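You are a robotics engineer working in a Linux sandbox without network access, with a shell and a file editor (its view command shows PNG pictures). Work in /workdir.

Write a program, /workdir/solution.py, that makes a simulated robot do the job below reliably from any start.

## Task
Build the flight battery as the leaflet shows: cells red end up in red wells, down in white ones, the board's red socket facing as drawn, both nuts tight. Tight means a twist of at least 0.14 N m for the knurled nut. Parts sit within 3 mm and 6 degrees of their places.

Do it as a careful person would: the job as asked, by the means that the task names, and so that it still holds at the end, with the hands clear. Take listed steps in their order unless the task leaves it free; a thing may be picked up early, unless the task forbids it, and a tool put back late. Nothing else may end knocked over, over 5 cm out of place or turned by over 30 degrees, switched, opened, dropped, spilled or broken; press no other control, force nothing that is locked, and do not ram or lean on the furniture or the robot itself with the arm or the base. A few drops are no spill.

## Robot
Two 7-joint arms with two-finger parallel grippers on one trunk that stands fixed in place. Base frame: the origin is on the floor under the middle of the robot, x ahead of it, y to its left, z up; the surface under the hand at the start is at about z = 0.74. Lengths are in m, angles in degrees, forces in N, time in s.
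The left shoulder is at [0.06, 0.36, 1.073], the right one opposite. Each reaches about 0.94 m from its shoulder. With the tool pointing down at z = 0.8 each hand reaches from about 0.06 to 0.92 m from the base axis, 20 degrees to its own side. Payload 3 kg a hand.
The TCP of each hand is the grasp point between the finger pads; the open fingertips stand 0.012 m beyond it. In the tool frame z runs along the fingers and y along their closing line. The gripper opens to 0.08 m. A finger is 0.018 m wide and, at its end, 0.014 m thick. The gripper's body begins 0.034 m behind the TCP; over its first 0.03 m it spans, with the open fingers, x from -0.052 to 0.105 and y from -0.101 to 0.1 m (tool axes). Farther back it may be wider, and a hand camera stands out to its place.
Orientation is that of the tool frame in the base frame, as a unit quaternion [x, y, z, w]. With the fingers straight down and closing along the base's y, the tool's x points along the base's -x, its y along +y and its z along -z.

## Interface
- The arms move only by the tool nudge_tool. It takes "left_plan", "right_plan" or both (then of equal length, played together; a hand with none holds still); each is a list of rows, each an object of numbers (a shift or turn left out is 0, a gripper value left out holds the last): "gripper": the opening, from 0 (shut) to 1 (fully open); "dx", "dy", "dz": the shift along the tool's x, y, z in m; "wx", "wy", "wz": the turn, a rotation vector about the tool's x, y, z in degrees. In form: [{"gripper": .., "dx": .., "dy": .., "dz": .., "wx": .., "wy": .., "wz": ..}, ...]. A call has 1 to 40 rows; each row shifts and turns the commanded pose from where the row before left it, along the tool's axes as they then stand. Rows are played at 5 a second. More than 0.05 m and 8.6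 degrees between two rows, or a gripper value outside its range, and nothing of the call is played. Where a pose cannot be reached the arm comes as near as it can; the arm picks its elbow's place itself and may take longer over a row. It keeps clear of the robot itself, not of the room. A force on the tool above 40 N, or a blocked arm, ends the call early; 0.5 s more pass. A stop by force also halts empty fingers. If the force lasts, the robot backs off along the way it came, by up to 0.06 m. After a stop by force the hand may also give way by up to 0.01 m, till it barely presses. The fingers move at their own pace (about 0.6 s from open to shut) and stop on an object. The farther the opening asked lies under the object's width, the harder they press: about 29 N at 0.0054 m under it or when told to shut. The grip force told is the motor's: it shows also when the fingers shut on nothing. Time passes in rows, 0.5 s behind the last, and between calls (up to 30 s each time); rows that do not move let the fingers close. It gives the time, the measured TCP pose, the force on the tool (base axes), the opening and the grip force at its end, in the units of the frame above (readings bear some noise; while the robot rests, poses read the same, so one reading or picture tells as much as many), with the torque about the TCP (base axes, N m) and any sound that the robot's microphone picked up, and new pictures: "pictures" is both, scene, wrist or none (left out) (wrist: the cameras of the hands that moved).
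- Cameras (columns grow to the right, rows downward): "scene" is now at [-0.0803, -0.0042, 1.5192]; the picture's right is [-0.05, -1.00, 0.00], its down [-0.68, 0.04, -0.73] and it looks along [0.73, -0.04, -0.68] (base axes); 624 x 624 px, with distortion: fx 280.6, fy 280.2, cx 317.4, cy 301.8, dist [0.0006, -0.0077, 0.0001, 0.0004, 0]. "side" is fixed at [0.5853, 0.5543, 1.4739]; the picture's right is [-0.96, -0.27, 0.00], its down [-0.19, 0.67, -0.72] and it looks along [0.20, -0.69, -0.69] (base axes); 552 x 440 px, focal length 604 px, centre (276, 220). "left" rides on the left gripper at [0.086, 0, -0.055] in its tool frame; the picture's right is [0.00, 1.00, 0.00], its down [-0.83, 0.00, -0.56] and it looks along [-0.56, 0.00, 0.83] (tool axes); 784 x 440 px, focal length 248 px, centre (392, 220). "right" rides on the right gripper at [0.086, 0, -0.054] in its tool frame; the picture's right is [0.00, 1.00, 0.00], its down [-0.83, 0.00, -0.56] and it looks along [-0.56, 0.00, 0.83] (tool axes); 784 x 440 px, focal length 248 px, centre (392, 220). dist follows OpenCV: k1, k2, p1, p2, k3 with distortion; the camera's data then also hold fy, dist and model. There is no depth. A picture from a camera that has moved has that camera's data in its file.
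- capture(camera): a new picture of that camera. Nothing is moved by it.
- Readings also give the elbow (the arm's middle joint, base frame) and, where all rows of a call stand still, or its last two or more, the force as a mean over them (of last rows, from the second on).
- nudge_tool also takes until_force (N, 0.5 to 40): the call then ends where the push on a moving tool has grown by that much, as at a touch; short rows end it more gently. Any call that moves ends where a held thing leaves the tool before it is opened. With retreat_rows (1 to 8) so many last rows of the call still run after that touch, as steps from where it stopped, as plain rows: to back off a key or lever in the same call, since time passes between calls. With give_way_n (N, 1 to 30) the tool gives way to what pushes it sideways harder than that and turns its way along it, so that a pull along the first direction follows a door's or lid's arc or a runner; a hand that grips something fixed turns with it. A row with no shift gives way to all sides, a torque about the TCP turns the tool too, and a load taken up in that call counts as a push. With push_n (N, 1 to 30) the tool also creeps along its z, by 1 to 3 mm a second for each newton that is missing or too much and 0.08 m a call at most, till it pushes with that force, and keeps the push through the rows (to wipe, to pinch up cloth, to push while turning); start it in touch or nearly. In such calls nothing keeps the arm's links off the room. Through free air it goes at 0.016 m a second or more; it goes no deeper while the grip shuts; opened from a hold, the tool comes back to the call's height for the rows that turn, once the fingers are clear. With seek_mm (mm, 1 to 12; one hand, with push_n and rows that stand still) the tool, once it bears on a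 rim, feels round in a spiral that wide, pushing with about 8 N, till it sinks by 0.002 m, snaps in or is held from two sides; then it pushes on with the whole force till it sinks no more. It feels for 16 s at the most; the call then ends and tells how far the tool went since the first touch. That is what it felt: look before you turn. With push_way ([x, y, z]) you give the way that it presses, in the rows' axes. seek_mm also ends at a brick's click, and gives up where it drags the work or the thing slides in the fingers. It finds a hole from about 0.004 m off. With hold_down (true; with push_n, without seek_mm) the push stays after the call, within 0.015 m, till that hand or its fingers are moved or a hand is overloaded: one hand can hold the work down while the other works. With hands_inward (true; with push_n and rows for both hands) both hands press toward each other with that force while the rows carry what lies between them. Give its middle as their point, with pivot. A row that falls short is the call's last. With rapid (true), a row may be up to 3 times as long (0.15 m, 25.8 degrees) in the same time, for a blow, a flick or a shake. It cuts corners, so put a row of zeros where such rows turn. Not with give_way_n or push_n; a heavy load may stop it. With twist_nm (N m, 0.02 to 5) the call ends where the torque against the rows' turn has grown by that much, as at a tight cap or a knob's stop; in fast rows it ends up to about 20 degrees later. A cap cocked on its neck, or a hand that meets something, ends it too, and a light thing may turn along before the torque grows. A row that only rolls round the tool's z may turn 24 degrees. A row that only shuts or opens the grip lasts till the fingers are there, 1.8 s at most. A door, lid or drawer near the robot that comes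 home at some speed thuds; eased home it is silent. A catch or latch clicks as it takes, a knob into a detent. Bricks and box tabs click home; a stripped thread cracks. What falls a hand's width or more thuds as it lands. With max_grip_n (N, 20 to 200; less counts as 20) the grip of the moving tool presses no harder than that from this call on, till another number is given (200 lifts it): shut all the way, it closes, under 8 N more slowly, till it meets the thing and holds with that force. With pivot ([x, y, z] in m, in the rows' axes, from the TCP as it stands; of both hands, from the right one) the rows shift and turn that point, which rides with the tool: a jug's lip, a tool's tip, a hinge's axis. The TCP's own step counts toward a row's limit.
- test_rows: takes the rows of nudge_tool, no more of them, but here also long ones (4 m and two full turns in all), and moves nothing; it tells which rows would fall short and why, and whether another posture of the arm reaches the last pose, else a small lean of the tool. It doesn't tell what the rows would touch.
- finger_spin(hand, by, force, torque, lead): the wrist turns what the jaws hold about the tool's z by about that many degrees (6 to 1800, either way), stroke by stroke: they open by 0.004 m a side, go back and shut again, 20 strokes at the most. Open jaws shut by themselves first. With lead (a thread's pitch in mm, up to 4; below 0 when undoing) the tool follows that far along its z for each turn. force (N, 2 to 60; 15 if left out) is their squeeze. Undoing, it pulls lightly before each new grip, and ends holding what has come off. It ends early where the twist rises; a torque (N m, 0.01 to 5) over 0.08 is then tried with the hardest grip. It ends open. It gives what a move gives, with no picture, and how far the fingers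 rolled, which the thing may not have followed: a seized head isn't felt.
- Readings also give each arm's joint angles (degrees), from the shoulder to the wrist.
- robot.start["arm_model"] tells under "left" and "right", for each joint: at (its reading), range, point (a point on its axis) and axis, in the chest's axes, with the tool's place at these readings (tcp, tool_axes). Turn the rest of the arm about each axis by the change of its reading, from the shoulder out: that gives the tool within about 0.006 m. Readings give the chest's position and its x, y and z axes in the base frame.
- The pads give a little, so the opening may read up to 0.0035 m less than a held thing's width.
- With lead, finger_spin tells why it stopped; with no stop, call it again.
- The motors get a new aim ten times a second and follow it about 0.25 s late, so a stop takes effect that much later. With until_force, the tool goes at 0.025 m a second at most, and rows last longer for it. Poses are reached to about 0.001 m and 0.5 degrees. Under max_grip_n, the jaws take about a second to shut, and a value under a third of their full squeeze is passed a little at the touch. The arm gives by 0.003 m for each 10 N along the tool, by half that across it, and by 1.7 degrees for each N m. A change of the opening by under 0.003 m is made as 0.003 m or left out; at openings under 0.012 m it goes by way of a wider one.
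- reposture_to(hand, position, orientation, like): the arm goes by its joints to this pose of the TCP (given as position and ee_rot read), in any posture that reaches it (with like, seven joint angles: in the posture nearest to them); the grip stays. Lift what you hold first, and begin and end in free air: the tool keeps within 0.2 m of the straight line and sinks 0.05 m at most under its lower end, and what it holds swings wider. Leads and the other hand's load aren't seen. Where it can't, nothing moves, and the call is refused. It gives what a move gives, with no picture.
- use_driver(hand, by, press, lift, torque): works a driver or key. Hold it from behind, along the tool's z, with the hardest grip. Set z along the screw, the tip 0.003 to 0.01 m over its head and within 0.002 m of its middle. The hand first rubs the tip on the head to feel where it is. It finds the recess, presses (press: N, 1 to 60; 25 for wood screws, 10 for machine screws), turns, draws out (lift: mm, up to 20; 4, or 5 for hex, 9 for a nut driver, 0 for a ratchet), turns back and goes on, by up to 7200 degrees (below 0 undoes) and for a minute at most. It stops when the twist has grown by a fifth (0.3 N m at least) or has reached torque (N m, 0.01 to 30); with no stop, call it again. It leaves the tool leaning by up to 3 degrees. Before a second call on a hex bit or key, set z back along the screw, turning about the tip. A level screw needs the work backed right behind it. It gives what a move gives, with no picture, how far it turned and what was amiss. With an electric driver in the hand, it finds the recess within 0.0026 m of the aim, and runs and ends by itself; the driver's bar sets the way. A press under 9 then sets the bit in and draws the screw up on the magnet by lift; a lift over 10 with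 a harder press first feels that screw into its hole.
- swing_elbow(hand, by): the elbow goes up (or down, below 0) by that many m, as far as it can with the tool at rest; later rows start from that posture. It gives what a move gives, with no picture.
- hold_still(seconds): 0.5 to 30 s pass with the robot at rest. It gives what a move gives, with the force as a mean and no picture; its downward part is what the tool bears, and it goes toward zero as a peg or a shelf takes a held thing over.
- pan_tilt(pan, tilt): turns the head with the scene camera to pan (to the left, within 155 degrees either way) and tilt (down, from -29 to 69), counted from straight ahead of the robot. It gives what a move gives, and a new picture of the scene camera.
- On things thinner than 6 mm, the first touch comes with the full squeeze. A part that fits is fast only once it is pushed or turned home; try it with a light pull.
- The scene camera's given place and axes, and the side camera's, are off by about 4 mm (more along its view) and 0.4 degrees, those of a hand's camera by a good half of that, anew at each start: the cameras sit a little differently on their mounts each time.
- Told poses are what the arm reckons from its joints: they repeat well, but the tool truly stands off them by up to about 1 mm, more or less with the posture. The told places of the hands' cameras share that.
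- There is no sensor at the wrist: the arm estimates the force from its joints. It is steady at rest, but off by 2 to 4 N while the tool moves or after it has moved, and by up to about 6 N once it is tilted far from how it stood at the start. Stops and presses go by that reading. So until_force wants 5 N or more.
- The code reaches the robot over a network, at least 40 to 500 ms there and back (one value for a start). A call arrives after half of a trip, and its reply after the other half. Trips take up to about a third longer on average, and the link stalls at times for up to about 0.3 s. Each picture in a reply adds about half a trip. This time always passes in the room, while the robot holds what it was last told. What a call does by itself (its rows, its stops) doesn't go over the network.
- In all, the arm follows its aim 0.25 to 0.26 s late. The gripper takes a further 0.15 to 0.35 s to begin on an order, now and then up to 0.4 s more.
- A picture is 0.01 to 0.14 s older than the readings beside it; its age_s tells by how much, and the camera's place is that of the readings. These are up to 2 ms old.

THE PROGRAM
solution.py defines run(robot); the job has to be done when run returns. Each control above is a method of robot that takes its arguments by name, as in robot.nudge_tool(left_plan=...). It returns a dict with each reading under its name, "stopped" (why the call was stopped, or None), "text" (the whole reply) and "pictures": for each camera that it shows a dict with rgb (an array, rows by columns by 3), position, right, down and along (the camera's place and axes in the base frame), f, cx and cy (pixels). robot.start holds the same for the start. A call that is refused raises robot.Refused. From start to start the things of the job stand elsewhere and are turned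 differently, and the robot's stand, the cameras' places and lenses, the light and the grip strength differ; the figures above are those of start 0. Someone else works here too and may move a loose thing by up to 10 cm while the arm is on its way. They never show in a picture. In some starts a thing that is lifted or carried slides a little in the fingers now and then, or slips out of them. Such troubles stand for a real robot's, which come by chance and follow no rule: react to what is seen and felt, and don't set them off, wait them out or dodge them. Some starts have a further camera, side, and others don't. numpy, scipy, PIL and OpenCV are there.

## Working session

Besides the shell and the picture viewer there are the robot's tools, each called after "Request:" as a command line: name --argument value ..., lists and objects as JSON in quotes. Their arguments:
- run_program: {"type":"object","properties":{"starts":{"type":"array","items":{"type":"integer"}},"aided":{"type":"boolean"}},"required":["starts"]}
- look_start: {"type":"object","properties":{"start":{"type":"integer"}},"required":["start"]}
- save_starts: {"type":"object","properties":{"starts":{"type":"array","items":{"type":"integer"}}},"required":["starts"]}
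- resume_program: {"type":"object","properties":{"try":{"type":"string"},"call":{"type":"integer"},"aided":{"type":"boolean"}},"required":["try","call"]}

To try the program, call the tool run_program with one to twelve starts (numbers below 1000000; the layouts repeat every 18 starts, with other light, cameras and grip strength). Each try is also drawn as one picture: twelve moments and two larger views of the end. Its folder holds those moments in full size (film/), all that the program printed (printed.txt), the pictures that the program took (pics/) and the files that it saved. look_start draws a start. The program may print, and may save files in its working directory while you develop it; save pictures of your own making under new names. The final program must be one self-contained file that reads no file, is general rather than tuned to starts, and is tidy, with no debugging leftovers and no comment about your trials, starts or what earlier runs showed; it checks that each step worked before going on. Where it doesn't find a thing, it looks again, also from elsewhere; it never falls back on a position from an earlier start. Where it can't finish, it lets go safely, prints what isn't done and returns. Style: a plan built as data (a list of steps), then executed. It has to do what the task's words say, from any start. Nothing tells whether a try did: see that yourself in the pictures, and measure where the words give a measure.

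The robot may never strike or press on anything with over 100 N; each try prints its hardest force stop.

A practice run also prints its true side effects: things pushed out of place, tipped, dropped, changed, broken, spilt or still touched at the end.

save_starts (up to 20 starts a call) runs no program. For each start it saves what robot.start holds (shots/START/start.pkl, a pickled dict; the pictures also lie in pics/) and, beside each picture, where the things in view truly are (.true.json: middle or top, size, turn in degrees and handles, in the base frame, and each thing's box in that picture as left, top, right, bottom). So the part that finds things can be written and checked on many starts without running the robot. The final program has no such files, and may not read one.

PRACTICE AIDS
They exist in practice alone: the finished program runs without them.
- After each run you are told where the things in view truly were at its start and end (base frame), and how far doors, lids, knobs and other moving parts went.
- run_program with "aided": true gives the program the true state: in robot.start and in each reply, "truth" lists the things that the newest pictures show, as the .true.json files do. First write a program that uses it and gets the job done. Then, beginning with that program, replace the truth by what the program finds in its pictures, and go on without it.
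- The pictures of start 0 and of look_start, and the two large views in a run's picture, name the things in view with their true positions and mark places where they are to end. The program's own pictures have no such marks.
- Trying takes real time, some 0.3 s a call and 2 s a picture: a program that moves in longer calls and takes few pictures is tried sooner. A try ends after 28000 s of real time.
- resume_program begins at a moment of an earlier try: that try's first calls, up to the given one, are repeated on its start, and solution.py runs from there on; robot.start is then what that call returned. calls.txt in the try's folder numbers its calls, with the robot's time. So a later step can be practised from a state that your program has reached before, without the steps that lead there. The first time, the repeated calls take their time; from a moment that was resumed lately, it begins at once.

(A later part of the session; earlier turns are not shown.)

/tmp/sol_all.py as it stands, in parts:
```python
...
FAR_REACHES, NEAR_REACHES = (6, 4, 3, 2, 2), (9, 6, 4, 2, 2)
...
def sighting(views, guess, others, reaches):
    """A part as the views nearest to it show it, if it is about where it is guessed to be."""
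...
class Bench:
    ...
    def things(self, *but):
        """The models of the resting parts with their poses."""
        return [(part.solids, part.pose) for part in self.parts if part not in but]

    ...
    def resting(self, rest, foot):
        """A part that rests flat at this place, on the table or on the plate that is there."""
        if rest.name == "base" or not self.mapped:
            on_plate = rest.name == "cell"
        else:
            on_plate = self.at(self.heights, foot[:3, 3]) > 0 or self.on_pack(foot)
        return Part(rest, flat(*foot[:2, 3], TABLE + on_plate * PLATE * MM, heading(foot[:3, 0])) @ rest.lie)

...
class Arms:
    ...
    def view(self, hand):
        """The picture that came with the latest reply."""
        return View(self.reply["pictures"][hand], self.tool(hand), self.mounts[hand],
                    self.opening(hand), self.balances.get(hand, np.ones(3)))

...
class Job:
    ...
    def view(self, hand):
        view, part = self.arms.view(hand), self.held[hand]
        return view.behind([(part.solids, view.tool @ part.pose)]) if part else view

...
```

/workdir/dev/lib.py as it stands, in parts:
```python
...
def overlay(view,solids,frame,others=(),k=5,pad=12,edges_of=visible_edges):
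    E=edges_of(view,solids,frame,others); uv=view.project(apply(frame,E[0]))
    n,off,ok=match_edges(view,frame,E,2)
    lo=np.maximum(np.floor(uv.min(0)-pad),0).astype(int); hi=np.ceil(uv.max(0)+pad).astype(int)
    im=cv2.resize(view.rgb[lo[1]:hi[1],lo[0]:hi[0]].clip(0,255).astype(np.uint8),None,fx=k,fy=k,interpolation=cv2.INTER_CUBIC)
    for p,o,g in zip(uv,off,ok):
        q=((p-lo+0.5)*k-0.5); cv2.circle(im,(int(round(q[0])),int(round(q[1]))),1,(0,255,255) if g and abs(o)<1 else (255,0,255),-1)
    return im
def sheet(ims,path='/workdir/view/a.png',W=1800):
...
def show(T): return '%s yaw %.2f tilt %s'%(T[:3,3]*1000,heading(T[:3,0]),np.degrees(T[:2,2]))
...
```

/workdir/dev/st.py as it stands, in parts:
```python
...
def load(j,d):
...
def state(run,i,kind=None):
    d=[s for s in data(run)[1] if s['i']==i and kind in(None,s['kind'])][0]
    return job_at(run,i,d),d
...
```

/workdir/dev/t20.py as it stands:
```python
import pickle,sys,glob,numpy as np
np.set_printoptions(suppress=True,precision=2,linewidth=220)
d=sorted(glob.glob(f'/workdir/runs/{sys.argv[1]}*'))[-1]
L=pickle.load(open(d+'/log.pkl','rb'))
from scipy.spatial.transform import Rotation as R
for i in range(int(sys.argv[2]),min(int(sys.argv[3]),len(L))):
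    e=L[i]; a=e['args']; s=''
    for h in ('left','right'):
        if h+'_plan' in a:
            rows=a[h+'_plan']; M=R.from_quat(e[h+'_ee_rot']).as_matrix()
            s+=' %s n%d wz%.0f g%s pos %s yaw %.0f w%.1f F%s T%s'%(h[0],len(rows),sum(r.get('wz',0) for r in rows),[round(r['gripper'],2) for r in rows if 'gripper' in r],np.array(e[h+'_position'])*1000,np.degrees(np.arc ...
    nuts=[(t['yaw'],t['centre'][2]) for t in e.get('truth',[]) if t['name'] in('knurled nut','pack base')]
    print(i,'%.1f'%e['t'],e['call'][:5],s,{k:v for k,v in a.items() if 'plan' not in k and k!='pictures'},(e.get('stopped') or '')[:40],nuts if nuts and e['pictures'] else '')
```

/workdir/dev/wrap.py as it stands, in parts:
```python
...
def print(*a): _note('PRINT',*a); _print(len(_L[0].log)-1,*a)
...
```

```bash
cd /workdir/dev; grep -E "STEP (tigh|hands)|PRINT" ../runs/025_start55/notes.txt; python3 t20.py 025_start55 226 246 | cut -c1-150
```

```text
 189 STEP tighten nut 1 t 468.9 real 419
 373 PRINT tighten nut 1: the nut doesn't come tight
 457 STEP tighten nut 2 t 919.0 real 1139
 530 STEP hands clear t 1042.6 real 1348
 530 PRINT The flight battery is built.
226 530.4 nudge  l n1 wz0 g[0.0] pos [624.7  47.3 828.7] yaw -53 w19.2 F[-0.4, -1.2, 2.9] T[0.08, 0.1, 0.13] {}  
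227 531.6 nudge  l n3 wz64 g[] pos [625.7  47.7 828.6] yaw -117 w18.9 F[1.3, 0.2, 3.6] T[0.12, -0.01, 0.2] {}  
228 533.6 nudge  l n6 wz-64 g[0.35] pos [625.4  47.2 828.1] yaw -53 w27.8 F[0.1, -0.7, 0.7] T[0.18, -0.02, -0.01] {}  
229 534.9 nudge  l n1 wz0 g[0.0] pos [625.2  47.3 828.1] yaw -53 w19.2 F[-0.3, -1.2, 0.8] T[0.1, 0.04, -0.01] {}  
230 536.0 nudge  l n3 wz64 g[] pos [626.   47.  828.5] yaw -117 w18.9 F[1.5, 0.9, 2.1] T[-0.07, 0.03, 0.33] {}  
231 538.1 nudge  l n6 wz-64 g[0.35] pos [625.5  48.2 828.5] yaw -53 w27.8 F[0.2, 0.1, 1.8] T[0.16, -0.01, 0.01] {}  
232 539.3 nudge  l n1 wz0 g[0.0] pos [625.1  47.9 828.5] yaw -53 w19.2 F[-1.0, -0.8, 1.8] T[0.14, 0.09, -0.03] {}  
233 540.6 nudge  l n3 wz64 g[] pos [625.9  48.  828.6] yaw -117 w18.9 F[4.6, -1.9, 1.2] T[0.08, -0.14, 0.3] {}  
234 542.8 nudge  l n6 wz-64 g[0.35] pos [625.2  47.  828. ] yaw -53 w27.8 F[-0.1, 0.7, 1.9] T[-0.2, -0.1, 0.07] {}  
235 544.2 nudge  l n1 wz0 g[0.0] pos [625.4  47.3 827.9] yaw -53 w19.2 F[0.6, 0.7, 1.8] T[-0.1, -0.15, 0.12] {}  
236 545.5 nudge  l n3 wz64 g[] pos [625.4  47.2 828.3] yaw -116 w18.6 F[2.7, -0.5, 1.7] T[0.08, 0.02, 0.08] {}  
237 547.8 nudge  l n6 wz-64 g[0.35] pos [625.6  47.4 828.3] yaw -53 w28.6 F[0.7, -0.7, 1.5] T[-0.05, 0.12, 0.2] {}  
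238 549.0 nudge  l n1 wz0 g[0.0] pos [625.4  47.2 828.2] yaw -53 w19.2 F[0.2, -1.7, 1.6] T[0.05, 0.13, 0.18] {}  
239 551.2 nudge  l n8 wz24 g[] pos [626.   48.3 828.5] yaw -77 w18.6 F[0.8, -1.1, 1.4] T[-0.06, -0.1, 0.27] {'twist_nm': 0.2}  
240 553.2 nudge  l n5 wz-24 g[0.35] pos [625.7  47.4 829.2] yaw -53 w28.6 F[0.2, -0.1, 1.4] T[0.07, -0.11, 0.01] {}  
241 554.4 nudge  l n1 wz0 g[0.0] pos [625.7  47.6 828.1] yaw -53 w19.2 F[0.6, 0.9, 1.5] T[0.06, -0.17, 0.08] {}  
242 555.6 nudge  l n3 wz64 g[] pos [626.4  47.3 828.8] yaw -117 w18.6 F[5.5, -0.3, 1.3] T[0.0, -0.06, 0.29] {}  
243 557.8 nudge  l n6 wz-64 g[0.35] pos [625.5  47.3 828.8] yaw -53 w28.6 F[-0.4, 0.4, 0.7] T[-0.1, -0.06, -0.05] {}  
244 559.1 nudge  l n1 wz0 g[0.0] pos [625.5  47.5 828.7] yaw -53 w19.2 F[0.3, 1.1, 0.8] T[-0.12, -0.02, 0.02] {}  
245 562.0 nudge  l n8 wz24 g[] pos [625.6  47.6 828.8] yaw -72 w18.6 F[0.3, -2.3, 1.6] T[0.2, 0.0, -0.01] {'twist_nm': 0.2} stopped in row 8 (left han
```

```bash
cd /workdir/dev; python3 - <<'EOF'
import pickle,glob,numpy as np
for d in sorted(glob.glob('/workdir/runs/025_*')):
    L=pickle.load(open(d+'/log.pkl','rb'))
    for h in ('left','right'):
        I=[i for i,e in enumerate(L) if len(e['args'].get(h+'_plan',[]))==3 and e['args'][h+'_plan'][0].get('wz',0)>21]
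        if not I: continue
        T=np.array([L[i][h+'_wrist_torque'][2] for i in I]); B=np.array([L[i-1][h+'_wrist_torque'][2] for i in I]); 
        print(d[-7:],h[0],'N%.0f'%L[I[-1]][h+'_grasp_force'],'free %.2f'%T[:2 if len(I)and 0 else 3].mean(),'tight %.2f'%T[7:].mean(),'before %.2f'%B.mean(),' '.join('%d'%(t*100) for t in T[:16]))
EOF
```

```text
start14 l N30 free 0.06 tight 0.21 before 0.09 7 13 -3 8 9 26 25 9 27 39 19 25 8
start14 r N30 free 0.03 tight 0.17 before 0.00 5 0 4 21 28 7 13 3 3 23 14 13 40 22
_start3 l N24 free -0.02 tight -0.09 before -0.10 11 -16 -1 12 2 2 -13 -15 -14 -5 -7 -18 3
_start3 r N24 free -0.12 tight 0.03 before -0.11 -22 -4 -11 -6 -19 1 -2 12 3 -5 4 15 -9
_start4 l N27 free -0.01 tight -0.07 before -0.04 -9 -1 6 16 13 -3 -10 -7 -16 -18 0 -6 2
_start4 r N27 free 0.01 tight 0.25 before 0.07 -5 7 2 13 10 9 16 37 10 32 33 12 24
start54 l N41 free 0.15 tight 0.00 before 0.03 20 6 19 38 -4 15 2 11 5 7 -16 -1 -6
start54 r N41 free 0.06 tight 0.06 before 0.05 10 -6 15 -2 4 -1 15 20 -1 -1 -1 14 2
start55 l N30 free 0.02 tight 0.17 before 0.10 -6 10 2 4 12 47 23 42 11 20 33 30 8 28 26 32
start55 r N30 free -0.02 tight 0.09 before -0.07 14 -19 0 18 7 12 -2 11 25 6 10 11 12 -12
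start60 l N39 free 0.21 tight 0.22 before 0.13 32 9 23 28 30 45 14 15 18 20 22 36 21
start60 r N39 free -0.08 tight -0.02 before -0.13 -13 1 -13 -2 1 -10 12 -3 11 10 -30 -5 5
start61 l N27 free 0.04 tight 0.15 before 0.01 9 5 -2 -11 10 -5 6 13 26 25 20 12 -8
start61 r N27 free -0.04 tight 0.08 before -0.05 -1 -1 -11 17 -31 5 -19 2 8 10 11 -8 1 -1 30 21
start62 l N38 free 0.04 tight -0.03 before -0.02 1 1 10 8 17 -6 -4 -5 -6 -4 -7 -1 3
start62 r N37 free 0.18 tight 0.24 before 0.07 24 28 0 25 30 39 31 36 26 28 28 28 10 12
_start9 l N32 free 0.01 tight -0.01 before -0.05 3 3 -4 1 -11 -1 -1 -2 4 -13 8 10 -11
_start9 r N32 free 0.12 tight 0.22 before 0.03 20 9 6 35 11 23 21 23 18 24 27 27 16
```

```bash
cd /workdir/dev; python3 - <<'EOF'
from st import *
ims=[]
for run,i in (('025_start10',192),('025_start10',194),('025_start15',182),('025_start15',151)):
    j,d=state(run,i,'locate'); v=j.view(d['hand']); b=j.bench
    s=sighting([v],b.resting(b.pack.rest,b.pack.pose),b.things(b.pack),NEAR_REACHES); print(i,s.quality,show(s.pose),[t for t in j.arms.reply['truth'] if t['name']=='knurled nut'])
    ims.append(overlay(v,b.pack.solids,s.pose,b.things(b.pack),k=2,pad=80))
sheet(ims,W=1800)
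EOF
```

```text
192 0.6053412462908012 [679.54  46.04 739.98] yaw -123.33 tilt [0. 0.] [{'name': 'knurled nut', 'centre': [0.654, 0.007, 0.841], 'size': [0.019, 0.02, 0.013], 'yaw': -73.0, 'tilt': 0, 'foot_top_z': [0.834, 0.847]}, {'name': 'knurled nut', 'centre': [0.706, 0.087, 0.82], 'size': [0.019, 0.02, 0.013], 'yaw': -61.0, 'tilt': 0, 'foot_top_z': [0.814, 0.827]}]
194 0.6401273885350318 [679.52  46.17 740.12] yaw -123.25 tilt [0. 0.] [{'name': 'knurled nut', 'centre': [0.652, 0.005, 0.831], 'size': [0.019, 0.02, 0.013], 'yaw': -73.0, 'tilt': 2, 'foot_top_z': [0.824, 0.838]}, {'name': 'knurled nut', 'centre': [0.706, 0.087, 0.82], 'size': [0.019, 0.02, 0.013], 'yaw': -61.0, 'tilt': 0, 'foot_top_z': [0.814, 0.827]}]
182 0.6231343283582089 [631.83  68.65 739.82] yaw 94.70 tilt [-0.  0.] [{'name': 'knurled nut', 'centre': [0.628, 0.117, 0.832], 'size': [0.019, 0.02, 0.013], 'yaw': -91.0, 'tilt': 0, 'foot_top_z': [0.825, 0.838]}, {'name': 'knurled nut', 'centre': [0.635, 0.02, 0.819], 'size': [0.019, 0.02, 0.013], 'yaw': 87.0, 'tilt': 0, 'foot_top_z': [0.813, 0.826]}]
151 0.7346491228070176 [631.62  69.89 739.86] yaw 93.10 tilt [-0.  0.] [{'name': 'knurled nut', 'centre': [0.63, -0.068, 0.746], 'size': [0.019, 0.02, 0.013], 'yaw': -65.0, 'tilt': 0, 'foot_top_z': [0.74, 0.753]}, {'name': 'knurled nut', 'centre': [0.634, 0.022, 0.82], 'size': [0.019, 0.02, 0.013], 'yaw': -92.0, 'tilt': 0, 'foot_top_z': [0.814, 0.827]}]
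```

View /workdir/view/a.png

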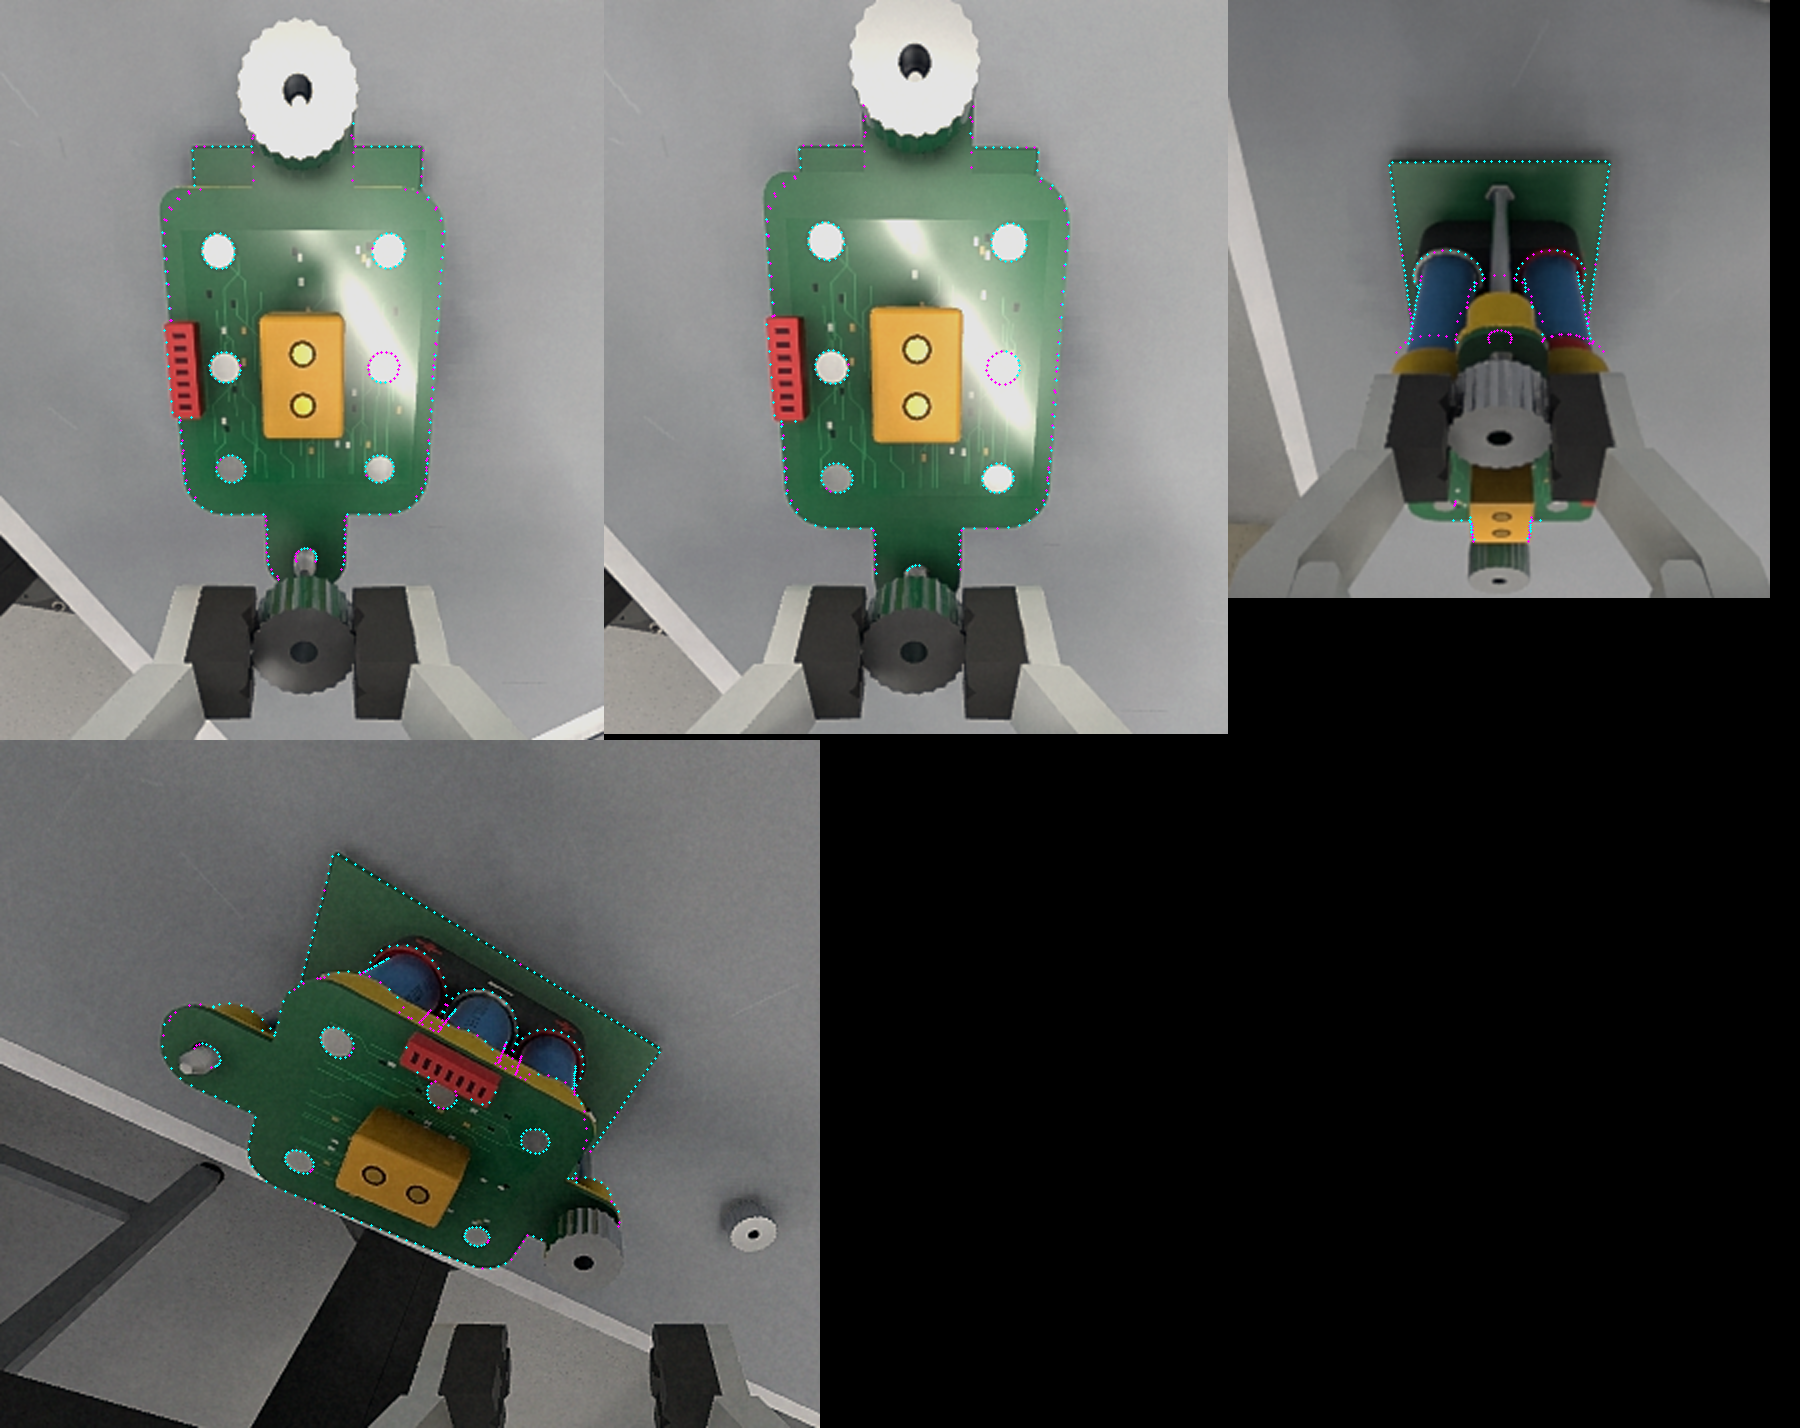

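```bash
cd /workdir && wc -l src/* && cat src/a_geometry.py src/b_models.py
```

```text
   91 src/a_geometry.py
  200 src/b_models.py
  295 src/c_vision.py
  225 src/d_bench.py
  114 src/e_arms.py
  240 src/f_planning.py
  391 src/g_job.py
   61 src/h_plan.py
 1617 total
"""Builds the flight battery: six cells, the spacer, the board and two nuts.

The parts are found with the hand cameras by fitting simple solid models to
the pictures. Poses are 4 x 4 matrices in the base frame, lengths are in
metres and angles in degrees; the sizes of models are given in millimetres.
"""
import contextlib
import copy
import functools
import itertools
from dataclasses import dataclass, field, replace

import cv2
import numpy as np
from scipy import ndimage
from scipy.spatial.transform import Rotation

MM = 0.001
HANDS = ("left", "right")
TABLE = 0.74


# ---------------------------------------------------------------- geometry

def pose(position=(0, 0, 0), rotation=np.eye(3)):
    matrix = np.eye(4)
    matrix[:3, :3], matrix[:3, 3] = rotation, position
    return matrix


def shift(x=0.0, y=0.0, z=0.0):
    return pose((x, y, z))


def rotated(vector):
    """The turn by a rotation vector in degrees."""
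    return pose(rotation=cv2.Rodrigues(np.radians(vector))[0])


def turn(axis, degrees):
    return rotated(np.eye(3)["xyz".index(axis)] * degrees)


def inverse(frame):
    return pose(-frame[:3, :3].T @ frame[:3, 3], frame[:3, :3].T)


def apply(frame, points):
    return np.asarray(points) @ frame[:3, :3].T + frame[:3, 3]


def unit(vectors):
    return vectors / np.maximum(np.linalg.norm(vectors, axis=-1, keepdims=True), 1e-12)


def wrap(degrees):
    return (degrees + 180) % 360 - 180


def heading(vector):
    return np.degrees(np.arctan2(vector[1], vector[0]))


def distance(a, b):
    return np.linalg.norm(a[:3, 3] - b[:3, 3])


def rotation_between(a, b):
    """Rotation vector in degrees, in the axes of a, that turns a into b."""
    return Rotation.from_matrix(a[:3, :3].T @ b[:3, :3]).as_rotvec(degrees=True)


def angle_between(a, b):
    return np.linalg.norm(rotation_between(a, b))


def flat(x, y, z, yaw=0.0):
    return shift(x, y, z) @ turn("z", yaw)


def raised(frame, by):
    return shift(z=by) @ frame


def lifted(frame, level):
    return raised(frame, max(level - frame[2, 3], 0))


def downward(position, yaw=0.0, pitch=0.0):
    """Tool pose with the fingers down; a positive pitch leans them toward the camera."""
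    return flat(*position, yaw) @ turn("y", 180 + pitch)


# ------------------------------------------------------------------ models

@dataclass(frozen=True)
class Solid:
    """An upright prism whose outline is a rounded rectangle, in millimetres.

    colour names what its edges are found by. Of a "body" the silhouette is
    used, of a "plate" or a "ring" the top edge, and of a "lit" top the edge
    against its shaded flank; a "hole" is a gap in that colour.
    """
    x: float
    y: float
    length: float
    width: float
    corner: float
    low: float
    high: float
    colour: str = ""
    kind: str = "body"

    @property
    def filled(self):
        return self.kind != "hole"

    def outside(self, points):
        """Signed distance of points from the outline, seen from above."""
        inner = np.array([self.length, self.width]) / 2 - self.corner
        q = np.abs(points[..., :2] - (self.x, self.y)) - inner
        return np.linalg.norm(np.maximum(q, 0), axis=-1) + np.minimum(q.max(-1), 0) - self.corner

    def gap(self, points):
        """Signed distance of points from the solid."""
        beside = self.outside(points)
        beyond = np.maximum(self.low - points[..., 2], points[..., 2] - self.high)
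        return np.hypot(beside.clip(0), beyond.clip(0)) + np.maximum(beside, beyond).clip(max=0)

    def outline(self, spacing=2.5):
        """Points around the outline and their outward normals."""
        a, b = self.length / 2 - self.corner, self.width / 2 - self.corner
        points, normals = [], []
        for quarter, (along, across) in enumerate([(b, a), (a, b)] * 2):
            out = turn("z", 90 * quarter)[:2, :2]
            count = round(2 * along / spacing)
            for t in (np.arange(count) + 0.5) / max(count, 1):
                points.append(out @ (across + self.corner, (2 * t - 1) * along))
                normals.append(out[:, 0])
            count = max(round(self.corner * np.pi / 2 / spacing), 5) if self.corner else 0
            for t in (np.arange(count) + 0.5) / max(count, 1):
                normal = out @ (np.cos(t * np.pi / 2), np.sin(t * np.pi / 2))
                points.append(out @ (across, along) + self.corner * normal)
                normals.append(normal)
        return np.array(points) + (self.x, self.y), np.array(normals)

    def edges(self, eye):
        """Edge points as seen from the eye, their tangents, and the way out of the colour."""
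        points, normals = cached_outline(self)
        facing = ((eye[:2] - points) * normals).sum(1) > 0
        outward = np.c_[normals, np.zeros(len(normals))] * (-1 if self.kind == "hole" else 1)
        tangents = np.cross((0, 0, 1), outward)
        top = np.c_[points, np.full(len(points), self.high)]
        if self.kind == "lit":
            return top[facing], tangents[facing], outward[facing]
        if self.kind != "body":
            return top, tangents, outward
        foot = np.c_[points, np.full(len(points), self.low)]
        upper, lower = facing != (eye[2] > self.high), facing != (eye[2] < self.low)
        parts = [(top[upper], tangents[upper], outward[upper] + (0, 0, 1)),
                 (foot[lower], tangents[lower], outward[lower] - (0, 0, 1))]
        if self.length == self.width == 2 * self.corner:
            toward = eye[:2] - (self.x, self.y)
            spread = np.arccos(min(self.corner / np.linalg.norm(toward), 1))
            heights = np.arange(self.low + 1.5, self.high - 1, 2.0)
            for angle in np.radians(heading(toward)) + np.array([-spread, spread]):
                out = np.tile((np.cos(angle), np.sin(angle), 0), (len(heights), 1))
                line = out * self.corner + (self.x, self.y, 0) + np.outer(heights, (0, 0, 1))
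                parts.append((line, np.tile((0, 0, 1.0), (len(heights), 1)), out))
        return tuple(np.vstack(column) for column in zip(*parts))

    def hides(self, points, eye, margin):
        """Which points lie behind or inside this solid as seen from the eye."""
        middle = np.array([self.x, self.y, (self.low + self.high) / 2])
        half = np.array([self.length, self.width, self.high - self.low]) / 2 + margin
        ray = eye - points
        ray[np.abs(ray) < 1e-9] = 1e-9
        a, b = (middle - half - points) / ray, (middle + half - points) / ray
        enter, leave = np.minimum(a, b).max(1).clip(0), np.maximum(a, b).min(1)
        halfway = points + ray * ((enter + leave) / 2)[:, None]
        return (enter < np.minimum(leave, 1)) & (self.outside(halfway) < margin)

    def placed(self, frame):
        """The solid in another frame, in which it still stands upright and square."""
        x, y, z = np.round(apply(frame, (self.x * MM, self.y * MM, 0)) / MM, 1)
        low, high = sorted(z + np.sign(frame[2, 2]) * np.array([self.low, self.high]))
        return replace(self, x=x, y=y, low=low, high=high)

    def corners(self, margin=0.0):
        return np.array([(self.x + a * (self.length / 2 + margin), self.y + b * (self.width / 2 + margin), z)
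                         for a in (-1, 1) for b in (-1, 1) for z in (self.low - margin, self.high + margin)])


cached_outline = functools.lru_cache(maxsize=None)(Solid.outline)


def disc(x, y, diameter, low, high, colour="", kind="body"):
    return Solid(x, y, diameter, diameter, diameter / 2, low, high, colour, kind)


STUDS, STUD_TOP = (-48.0, 48.0), 80.0
WELLS = {(x, y): "red" if (x == 0) == (y > 0) else "white" for y in (-17.5, 17.5) for x in (-24.0, 0.0, 24.0)}
WELL_TOP, WELL_FLOOR = 22.6, 4.7
PLATE = 4.2             # the thickness of the base's plate and of the cell holder's
CELL_END, CELL_WIDTH = 32.5, 18.0
SPACER_SEAT, BOARD_SEAT = 60.0, 71.2
NUT_SEAT, THREAD_START, NUT_HEIGHT, NUT_WIDTH = 73.2, 77.5, 13.0, 19.7

BASE = (Solid(0, 0, 117.4, 73.4, 0, 0, PLATE, "green", "plate"), Solid(0, 0, 72, 58, 11, PLATE, 21),
        *(disc(x, y, 23.5, 21, WELL_TOP, colour, "ring") for (x, y), colour in WELLS.items()),
        *(disc(x, 0, 4, PLATE, STUD_TOP) for x in STUDS))
CELL = (disc(0, 0, 18, -32, 20.4, "blue"), disc(0, 0, 18.2, 20.4, 31.5, "red"),
        disc(0, 0, 7.4, 32.1, 32.1, "red", "hole"), disc(0, 0, 14.5, -32.2, -32.2, "blue", "hole"))
SPACER = (Solid(0, 0, 71.8, 58, 9.5, 9.8, 11.4, "amber"), Solid(0, 0, 114, 20, 8.3, 9.8, 11.4, "amber"),
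          *(disc(x, y, 24, 0.6, 9.8, "amber") for x, y in WELLS),
          *(disc(x, 0, 16, 0.3, 9.8, "amber") for x in STUDS),
          *(disc(x, y, 12.3, 11.4, 11.4, "amber", "hole") for x, y in WELLS),
          *(disc(x, 0, 5.3, 11.4, 11.4, "amber", "hole") for x in STUDS))
BOARD = (Solid(0, 0, 72, 57.6, 9.5, 0, 2, "green"), Solid(0, 0, 113.6, 19, 8, 0, 2, "green"),
         Solid(0, 0, 24.6, 16, 0, 2, 16.5, "amber"), Solid(0, -25.6, 19.8, 5.4, 0, 2, 8.1, "red"),
         *(disc(x, y, 6.8, 2.3, 2.3, "green", "hole") for x, y in WELLS),
         *(disc(x, 0, 5.3, 2, 2, "green", "hole") for x in STUDS))
NUT = (disc(0, 0, NUT_WIDTH, 0, NUT_HEIGHT, "white", "lit"), disc(0, 0, 4.5, 0, NUT_HEIGHT, "white", "hole"))
VEILED = (BASE[0], Solid(0, 0, 72, 58, 9, PLATE, 75), Solid(0, 0, 116, 20, 9, 60, 90))    # a pack, however full
SLEEVE = (disc(0, 0, 24, 0, 12),)     # one of the cell holder's, above its plate


@functools.lru_cache(maxsize=None)
def surface(solids):
    """Points on the upper and lower faces of a model, in metres."""
    points = []
    for solid in solids:
        if solid.filled:
            rim, middle = solid.outline(4.0)[0], np.array([solid.x, solid.y])
            face = np.vstack([rim, (rim[::3] + middle) / 2, middle])
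            points += [np.c_[face, np.full(len(face), z)] for z in (solid.low, solid.high)]
    return np.vstack(points) * MM


@dataclass(frozen=True)
class Grip:
    """One way to take a resting part; the measures are in millimetres."""
    tips: float         # the height of the fingertips above the part's foot
    yaws: tuple
    opening: float
    width: float
    x: float = 0.0
    y: float = 0.0
    cost: float = 0.0


@dataclass(frozen=True, eq=False)
class Rest:
    """One way in which a part can rest on the table."""
    name: str
    solids: tuple       # the part's model
    top: tuple          # what it looks like from above
    period: int         # the turn after which it looks the same; 0 if it is round
    grips: tuple
    lie: np.ndarray = field(default_factory=pose)   # the model's frame over its foot


ALL_ROUND = tuple(range(0, 360, 15))
BY_THE_TOP = (Grip(46, ALL_ROUND, 28, CELL_WIDTH),)
BY_AN_END = tuple(Grip(tips, (yaw,), opening, CELL_WIDTH, x, 0, cost) for yaw, x in ((0, -21), (180, 21))
                  for tips, opening, cost in ((2.5, 36, 0), (6, 27, 4)))
RESTS = (
    Rest("base", BASE, BASE, 360, tuple(Grip(48, ALL_ROUND, 28, 4, x) for x in STUDS)),
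    Rest("cell", CELL, (disc(0, 0, 18, 0, 65, "red"), disc(0, 0, 7, 0, 65, "red", "hole")), 0,
         BY_THE_TOP, shift(z=CELL_END * MM)),
    Rest("cell", CELL, (disc(0, 0, 18, 0, 65, "blue"), disc(0, 0, 13, 0, 65, "blue", "hole")), 0,
         BY_THE_TOP, shift(z=CELL_END * MM) @ turn("x", 180)),
    Rest("cell", CELL, (Solid(-6, 0, 53, 18, 0, 0, 10, "blue"), Solid(26.5, 0, 12, 18, 0, 0, 10, "red")), 360,
         BY_AN_END, shift(z=CELL_WIDTH / 2 * MM) @ turn("y", 90)),
    Rest("spacer", SPACER, SPACER[:2], 180,
         (Grip(2.5, (0, 180), 72, 58), Grip(2, (90,), 80, 72, 0, -24.5, 6), Grip(2, (270,), 80, 72, 0, 24.5, 6))),
    Rest("board", BOARD, BOARD[:4], 360, (Grip(5, (90, 270), 38, 24), Grip(10, (0, 180), 30, 16, cost=3))),
    Rest("nut", NUT, (), 0, (Grip(3.5, ALL_ROUND, 34, NUT_WIDTH),)),
)
KIT = {"base": 1, "cell": 6, "spacer": 1, "board": 1, "nut": 2}


def finger_solids(opening):
    """The fingers in the tool's frame."""
    half = opening / MM / 2
    return tuple(Solid(0, side * (half + thick / 2), 18, thick, 0, low, high)
                 for side in (-1, 1) for thick, low, high in ((14, -9, 12), (20, -21, -9), (27, -34, -21)))


HAND_BODY = (Solid(0, 0, 54, 202, 10, -100, -34), Solid(-40, 0, 24, 32, 0, -87, -42),
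             Solid(91, 0, 34, 30, 0, -100, -49), Solid(50, 0, 50, 40, 0, -100, -60), disc(0, 0, 110, -290, -100))
```

```bash
cd /workdir && cat src/c_vision.py
```

```text
# ------------------------------------------------------------------ vision

FULL_COLOUR = {"green": 0.05, "red": 0.12, "amber": 0.12, "blue": 0.08}
FREE_ROWS = 404     # the hand's body fills the rows of a picture below this


class View:
    """A hand camera's picture, with the pose it was taken from."""

    def __init__(self, picture, tool, mount, opening, balance):
        self.tool, self.opening = tool, opening
        self.eye = tool @ mount
        self.focus = picture["f"]
        self.centre = np.array([picture["cx"], picture["cy"]]) - 0.5
        self.rgb = np.minimum(picture["rgb"][:FREE_ROWS] * balance, 255 * balance.min()).astype(np.float32)
        self.in_front = [(finger_solids(opening), tool)]
        self.layers, self.mask = {}, None

    def behind(self, things):
        """The same view with these things, given as solids with their pose, standing in front of all else."""
        view = copy.copy(self)
        view.in_front, view.mask = self.in_front + things, None
        return view

    def project(self, points):
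        local = apply(inverse(self.eye), points)
        return self.centre + self.focus * local[..., :2] / np.maximum(local[..., 2:], 1e-3)

    def within(self, pixels, border=3):
        return ((pixels > border) & (pixels < np.array(self.rgb.shape[1::-1]) - 1 - border)).all(-1)

    def amount(self, colour):
        """How much of the colour each pixel holds, in grey levels."""
        if colour not in self.layers:
            r, g, b = cv2.split(self.rgb)
            self.layers[colour] = np.maximum(0, {
                "green": lambda: g - np.maximum(r, b),
                "red": lambda: r - g - np.abs(g - b),
                "amber": lambda: np.minimum(r, g) - b,
                "blue": lambda: b - np.maximum(r, g),
                "black": lambda: 255 - (r + g + b) / 3,
                "white": lambda: np.minimum(np.minimum(r, g), b),
            }[colour]())
        return self.layers[colour]

    def share(self, colour):
        """From 0 where a pixel lacks the colour to 1 where it plainly has it."""
        return (self.amount(colour) / (sum(cv2.split(self.rgb)) + 30) / FULL_COLOUR[colour]).clip(0, 1)

    def sample(self, layer, pixels):
        pixels = pixels.astype(np.float32)
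        return cv2.remap(layer, pixels[..., 0], pixels[..., 1], cv2.INTER_LINEAR,
                         borderMode=cv2.BORDER_REPLICATE)

    def open_pixels(self):
        """1 where the fingers, and what they hold, leave the picture free."""
        if self.mask is None:
            self.mask = np.ones(self.rgb.shape[:2], np.float32)
            for solids, frame in self.in_front:
                for solid in solids:
                    corners = self.project(apply(frame, solid.corners(1.5) * MM)).round().astype(np.int32)
                    cv2.fillConvexPoly(self.mask, cv2.convexHull(corners), 0)
        return self.mask

    def from_above(self, layer, points):
        """The layer's values at a grid of points, and where the view has any."""
        pixels = self.project(points)
        return self.sample(layer, pixels), self.within(pixels) * (self.sample(self.open_pixels(), pixels) > 0.99)

    def hidden(self, points, things, margin):
        """Which points the things, given as solids with their pose, hide from this view."""
        hidden = np.zeros(len(points), bool)
        for solids, frame in things:
            back = inverse(frame)
            local, eye = apply(back, points) / MM, apply(back, self.eye[:3, 3]) / MM
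            for solid in solids:
                if solid.filled:
                    hidden |= solid.hides(local, eye, margin)
        return hidden


def visible_edges(view, solids, frame, others=()):
    """The model's edges that the view can show: points, tangents, ways out and colours."""
    eye = apply(inverse(frame), view.eye[:3, 3]) / MM
    found = {number: solid.edges(eye) for number, solid in enumerate(solids) if solid.colour}
    points, tangents, outward = (np.vstack(column) for column in zip(*found.values()))
    owners = np.repeat(list(found), [len(edges[0]) for edges in found.values()])
    colours, filled = (np.array(column)[owners] for column in zip(*((s.colour, s.filled) for s in solids)))
    world, toward = apply(frame, points * MM), unit(eye - points)
    keep = view.within(view.project(world)) & ~view.hidden(world, [*view.in_front, *others], 1.0)
    for number, solid in enumerate(solids):
        if solid.filled:
            # An edge is lost behind any solid, and also in front of one of its own colour.
            depth = np.where(filled & (colours == solid.colour), -150, 0.1)
            beside = points + 0.3 * outward + depth[:, None] * toward
            keep[keep] = (owners[keep] == number) | ~solid.hides(beside[keep], eye, 0.0)
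    return points[keep] * MM, tangents[keep], outward[keep], colours[keep]


def match_edges(view, frame, edges, reach):
    """Seeks each edge across itself: its normal in the picture, its offset, and whether it showed."""
    points, tangents, outward, colours = edges
    pixels = view.project(apply(frame, points))
    along = unit(view.project(apply(frame, points + 1e-4 * tangents)) - pixels)
    normals = along[:, ::-1] * (1, -1)
    out = view.project(apply(frame, points + 1e-4 * outward)) - pixels
    normals *= np.sign((out * normals).sum(1))[:, None]
    steps = np.arange(-reach - 1.5, reach + 1.6, 0.5)
    lines = pixels[:, None] + steps[:, None] * normals[:, None]
    falls = np.zeros((len(points), len(steps) - 4))
    for colour in set(colours):
        mine = colours == colour
        profile = sum(view.sample(view.amount(colour), lines[mine] + side * along[mine, None])
                      for side in (-1, 0, 1)) / 3
        falls[mine] = profile[:, :-4] + profile[:, 1:-3] - profile[:, 3:-1] - profile[:, 4:]
    nearness = 1 - 0.5 * (steps[3:-3] / reach) ** 2
    best = (falls[:, 1:-1] * nearness).argmax(1) + 1
    before, peak, after = (falls[np.arange(len(best)), best + k] for k in (-1, 0, 1))
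    offsets = steps[best + 2] + (0.25 * (before - after) / np.minimum(before - 2 * peak + after, -1e-6)).clip(-1, 1)
    showed = (peak > np.where(np.isin(colours, ("white", "black")), 25, 10)) & (peak >= np.maximum(before, after) * 0.97)
    return normals, offsets, showed


@dataclass
class Fit:
    pose: np.ndarray
    quality: float      # the share of the visible edges that lie where the model has them
    count: int          # how many edge points that are


def fit(views, solids, start, spread, others=(), reaches=(6, 4, 3, 2, 2), edges_of=visible_edges):
    """Moves the model onto its edges in the views.

    spread tells how far off the start may be, along the model's axes in
    millimetres and about them in degrees.
    """
    scale = np.array(spread, float) * np.repeat([MM, np.pi / 180], 3)
    frame, moved = start, np.zeros(6)
    for reach in reaches:
        slopes, offsets, seen = [], [], 0
        for view in views:
            edges = edges_of(view, solids, frame, others)
            if not len(edges[0]):
                continue
            normals, offset, showed = match_edges(view, frame, edges, reach)
            points, normals = edges[0][showed], normals[showed]
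            here = view.project(apply(frame, points))
            nudges = [np.tile(axis, (len(points), 1)) for axis in np.eye(3)]
            nudges += [np.cross(axis, points) for axis in np.eye(3)]
            slopes.append(np.column_stack([((view.project(apply(frame, points + 1e-5 * nudge)) - here)
                                            * normals).sum(1) / 1e-5 for nudge in nudges]) * scale)
            offsets.append(offset[showed])
            seen += len(showed)
        if sum(map(len, offsets)) < 6:
            return Fit(start, 0.0, 0)
        slopes, offsets = np.vstack(slopes), np.concatenate(offsets)
        step = np.zeros(6)
        for tolerance in np.linspace(reach, max(reach / 4, 0.5), 5):
            weights = 1 / (1 + ((offsets - slopes @ step) / tolerance) ** 2) ** 2
            step = np.linalg.solve(slopes.T @ (slopes * weights[:, None]) + np.eye(6),
                                   slopes.T @ (weights * offsets) - moved)
        moved += step
        change = moved * scale
        frame = start @ pose(change[:3], Rotation.from_rotvec(change[3:]).as_matrix())
    count = int((np.abs(offsets - slopes @ step) < 1.0).sum())
    return Fit(frame, count / seen, count)


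def pad_edges(view, *_):
    """The edges of the black finger pads that face the hand's camera."""
    half = view.opening / MM / 2
    front, back, top, tip = 8.9, -7.65, -5.9, 9.5
    rows = []
    for side in (-1, 1):
        rows += [((front, side * (half + 9.43), z), (0, 0, 1), (0, side, 0)) for z in np.linspace(-4, 8, 12)]
        rows += [((x, side * (half + 7.97), top), (1, 0, 0), (0, side, 0)) for x in np.linspace(-6, 7, 12)]
        for y in side * (half + np.linspace(1.5, 7, 6)):
            rows += [((front, y, tip), (0, 1, 0), (0, 0, 1)), ((back, y, top), (0, 1, 0), (-1, 0, 0))]
    points, tangents, outward = np.array(rows, float).transpose(1, 0, 2)
    return points * MM, tangents, outward, np.full(len(rows), "black")


def true_mount(view):
    """Where the camera really sits on the tool, judged by the fingers it sees; None if they don't show."""
    starts = [view.tool @ shift(0, y, z) for y in (0, -3 * MM, 3 * MM) for z in (0, -3 * MM, 3 * MM)]
    best = max((fit([view], (), start, (4, 4, 4, 0.25, 0.01, 0.25), reaches=(10, 6, 4, 2, 2), edges_of=pad_edges)
                for start in starts), key=lambda result: result.quality)
    return inverse(best.pose) @ view.eye if best.quality > 0.65 else None


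def table_grid(window, step):
    xs, ys = np.arange(window[0], window[1], step), np.arange(window[2], window[3], step)
    return np.stack(np.meshgrid(xs, ys, [TABLE], indexing="ij"), -1)[:, :, 0]


@functools.lru_cache(maxsize=None)
def stencil(top, colour, height, yaw, step):
    """Weights that respond to the colour inside the top faces at this height and to its lack beside them."""
    band = 4 * step / MM
    reach = max(np.hypot(abs(s.x) + s.length / 2, abs(s.y) + s.width / 2) for s in top) + band
    ticks = np.arange(-round(reach * MM / step), round(reach * MM / step) + 1) * step / MM
    points = np.stack(np.meshgrid(ticks, ticks, indexing="ij"), -1) @ turn("z", yaw)[:2, :2]

    def nearest(solids):
        return np.min([s.outside(points) for s in solids] + [np.full(points.shape[:2], np.inf)], 0)

    mine = [s for s in top if (s.colour, s.high) == (colour, height)]
    faces, holes = nearest([s for s in mine if s.filled]), nearest([s for s in mine if not s.filled])
    covers = nearest([s for s in top if s.filled and s.high > height])
    alike = nearest([s for s in top if s.filled and s.colour == colour])
    inside = (faces < 0) & (holes > 0) & (covers > 0)
    if any(s.kind == "ring" for s in mine):
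        inside &= faces > -3
    lacks = [area / area.sum() for area in ((faces < band) & (alike > 0), holes < 0) if area.any()]
    if inside.sum() * (step / MM) ** 2 < 70:
        return None
    return (inside / inside.sum() - sum(lacks) / len(lacks)).astype(np.float32)


def mean_from_above(views, layer_of, points):
    values, known = zip(*(view.from_above(layer_of(view), points) for view in views))
    return (np.sum(np.multiply(values, known), 0) / np.sum(known, 0).clip(1)).astype(np.float32)


def colour_scores(views, top, points, step, yaws):
    """How well the top faces' colours are met at each grid point, for each yaw."""
    faces = {(s.colour, s.high) for s in top if s.filled and s.colour in FULL_COLOUR}
    maps = {(colour, height): mean_from_above(views, lambda view: view.share(colour), points + (0, 0, height * MM))
            for colour, height in faces}
    scores = []
    for yaw in yaws:
        stencils = {face: stencil(top, *face, yaw, step) for face in faces}
        scores.append(np.mean([cv2.filter2D(maps[face], -1, weights)
                               for face, weights in stencils.items() if weights is not None], 0))
    return np.array(scores)


def nut_scores(views, points, step):
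    """How much each grid point looks like a dark hole in a plain, bright, colourless ring."""
    ticks = np.arange(-6, 7) * step / MM
    ring = (np.abs(np.hypot(*np.meshgrid(ticks, ticks)) - 5.8) < 0.8).astype(np.uint8)
    top = points + (0, 0, NUT_HEIGHT * MM)
    scores = []
    for view in views:
        level, known = view.from_above(view.amount("white") / np.median(view.amount("white")), top)
        tint, _ = view.from_above(np.max([view.share(colour) for colour in FULL_COLOUR], 0), top)
        darkest, brightest = cv2.erode(level, ring), cv2.dilate(level, ring)
        score = (darkest - level - (brightest - darkest) / 2) / darkest.clip(0.7)
        score = score.clip(0) * cv2.erode(known.astype(np.uint8), ring) * (cv2.blur(tint, (15, 15)) < 0.3)
        scores.append(2 * cv2.dilate(score, np.ones((3, 3))) + 0.2 * score)
    return np.sort(scores, 0)[-3:].mean(0, keepdims=True)


def scan(views, rest, window, allowed, most, level=0.0):
    """Likely feet of a part that rests in the window, this high over the table; the likeliest first."""
    step = 3 * MM if rest.period else 1.25 * MM
    points, yaws = table_grid(window, step) + (0, 0, level), range(0, rest.period or 1, 10)
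    scores = colour_scores(views, rest.top, points, step, yaws) if rest.top else nut_scores(views, points, step)
    best, which = scores.max(0), scores.argmax(0)
    return [flat(*points[peak], yaws[which[peak]]) for peak in peaks(best * allowed(points), most)]


def peaks(scores, most):
    found = np.argwhere((scores == ndimage.maximum_filter(scores, 13)) & (scores > 0.1))
    return sorted(map(tuple, found), key=lambda peak: -scores[peak])[:most]


def leaning_cells(views, window, allowed, most):
    """Likely poses of cells that lean any way at all: a red cap with blue next to it."""
    def colour_at(colour, points):
        return mean_from_above(views, lambda view: view.share(colour), points)

    grid = table_grid(window, 3 * MM)
    points = np.array([grid + (0, 0, height * MM) for height in range(9, 100, 5)])
    red = ndimage.uniform_filter([colour_at("red", layer) * allowed(grid) for layer in points], 3)
    turns = [turn("z", yaw) @ turn("y", tilt) for yaw in range(0, 360, 8) for tilt in range(2, 180, 8)]
    poses = []
    for peak in peaks(red, most):
        bodies = points[peak] - np.array([np.outer((15, 27, 39, 51), way[:3, 2]) for way in turns]) * MM
        blue = colour_at("blue", bodies).mean(1) * (bodies[:, -1, 2] > TABLE + 4 * MM)
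        if blue.max() > 0.5:
            poses.append(pose(points[peak]) @ turns[blue.argmax()] @ shift(z=-26 * MM))
    return poses


def plain_regions(view):
    """Numbers the large, even areas of a picture, such as the table top; all else is 0."""
    logs = cv2.GaussianBlur(np.log(view.rgb + 20), (0, 0), 1.0)
    slope = np.hypot(*np.gradient(logs, axis=(0, 1))).max(2)
    plain = cv2.erode(((slope < 0.02) * view.open_pixels()).astype(np.uint8), np.ones((3, 3)))
    _, labels, stats, _ = cv2.connectedComponentsWithStats(plain, connectivity=4)
    labels *= stats[labels, cv2.CC_STAT_AREA] > 6000
    return cv2.dilate(labels.astype(np.float32), np.ones((5, 5)))
```

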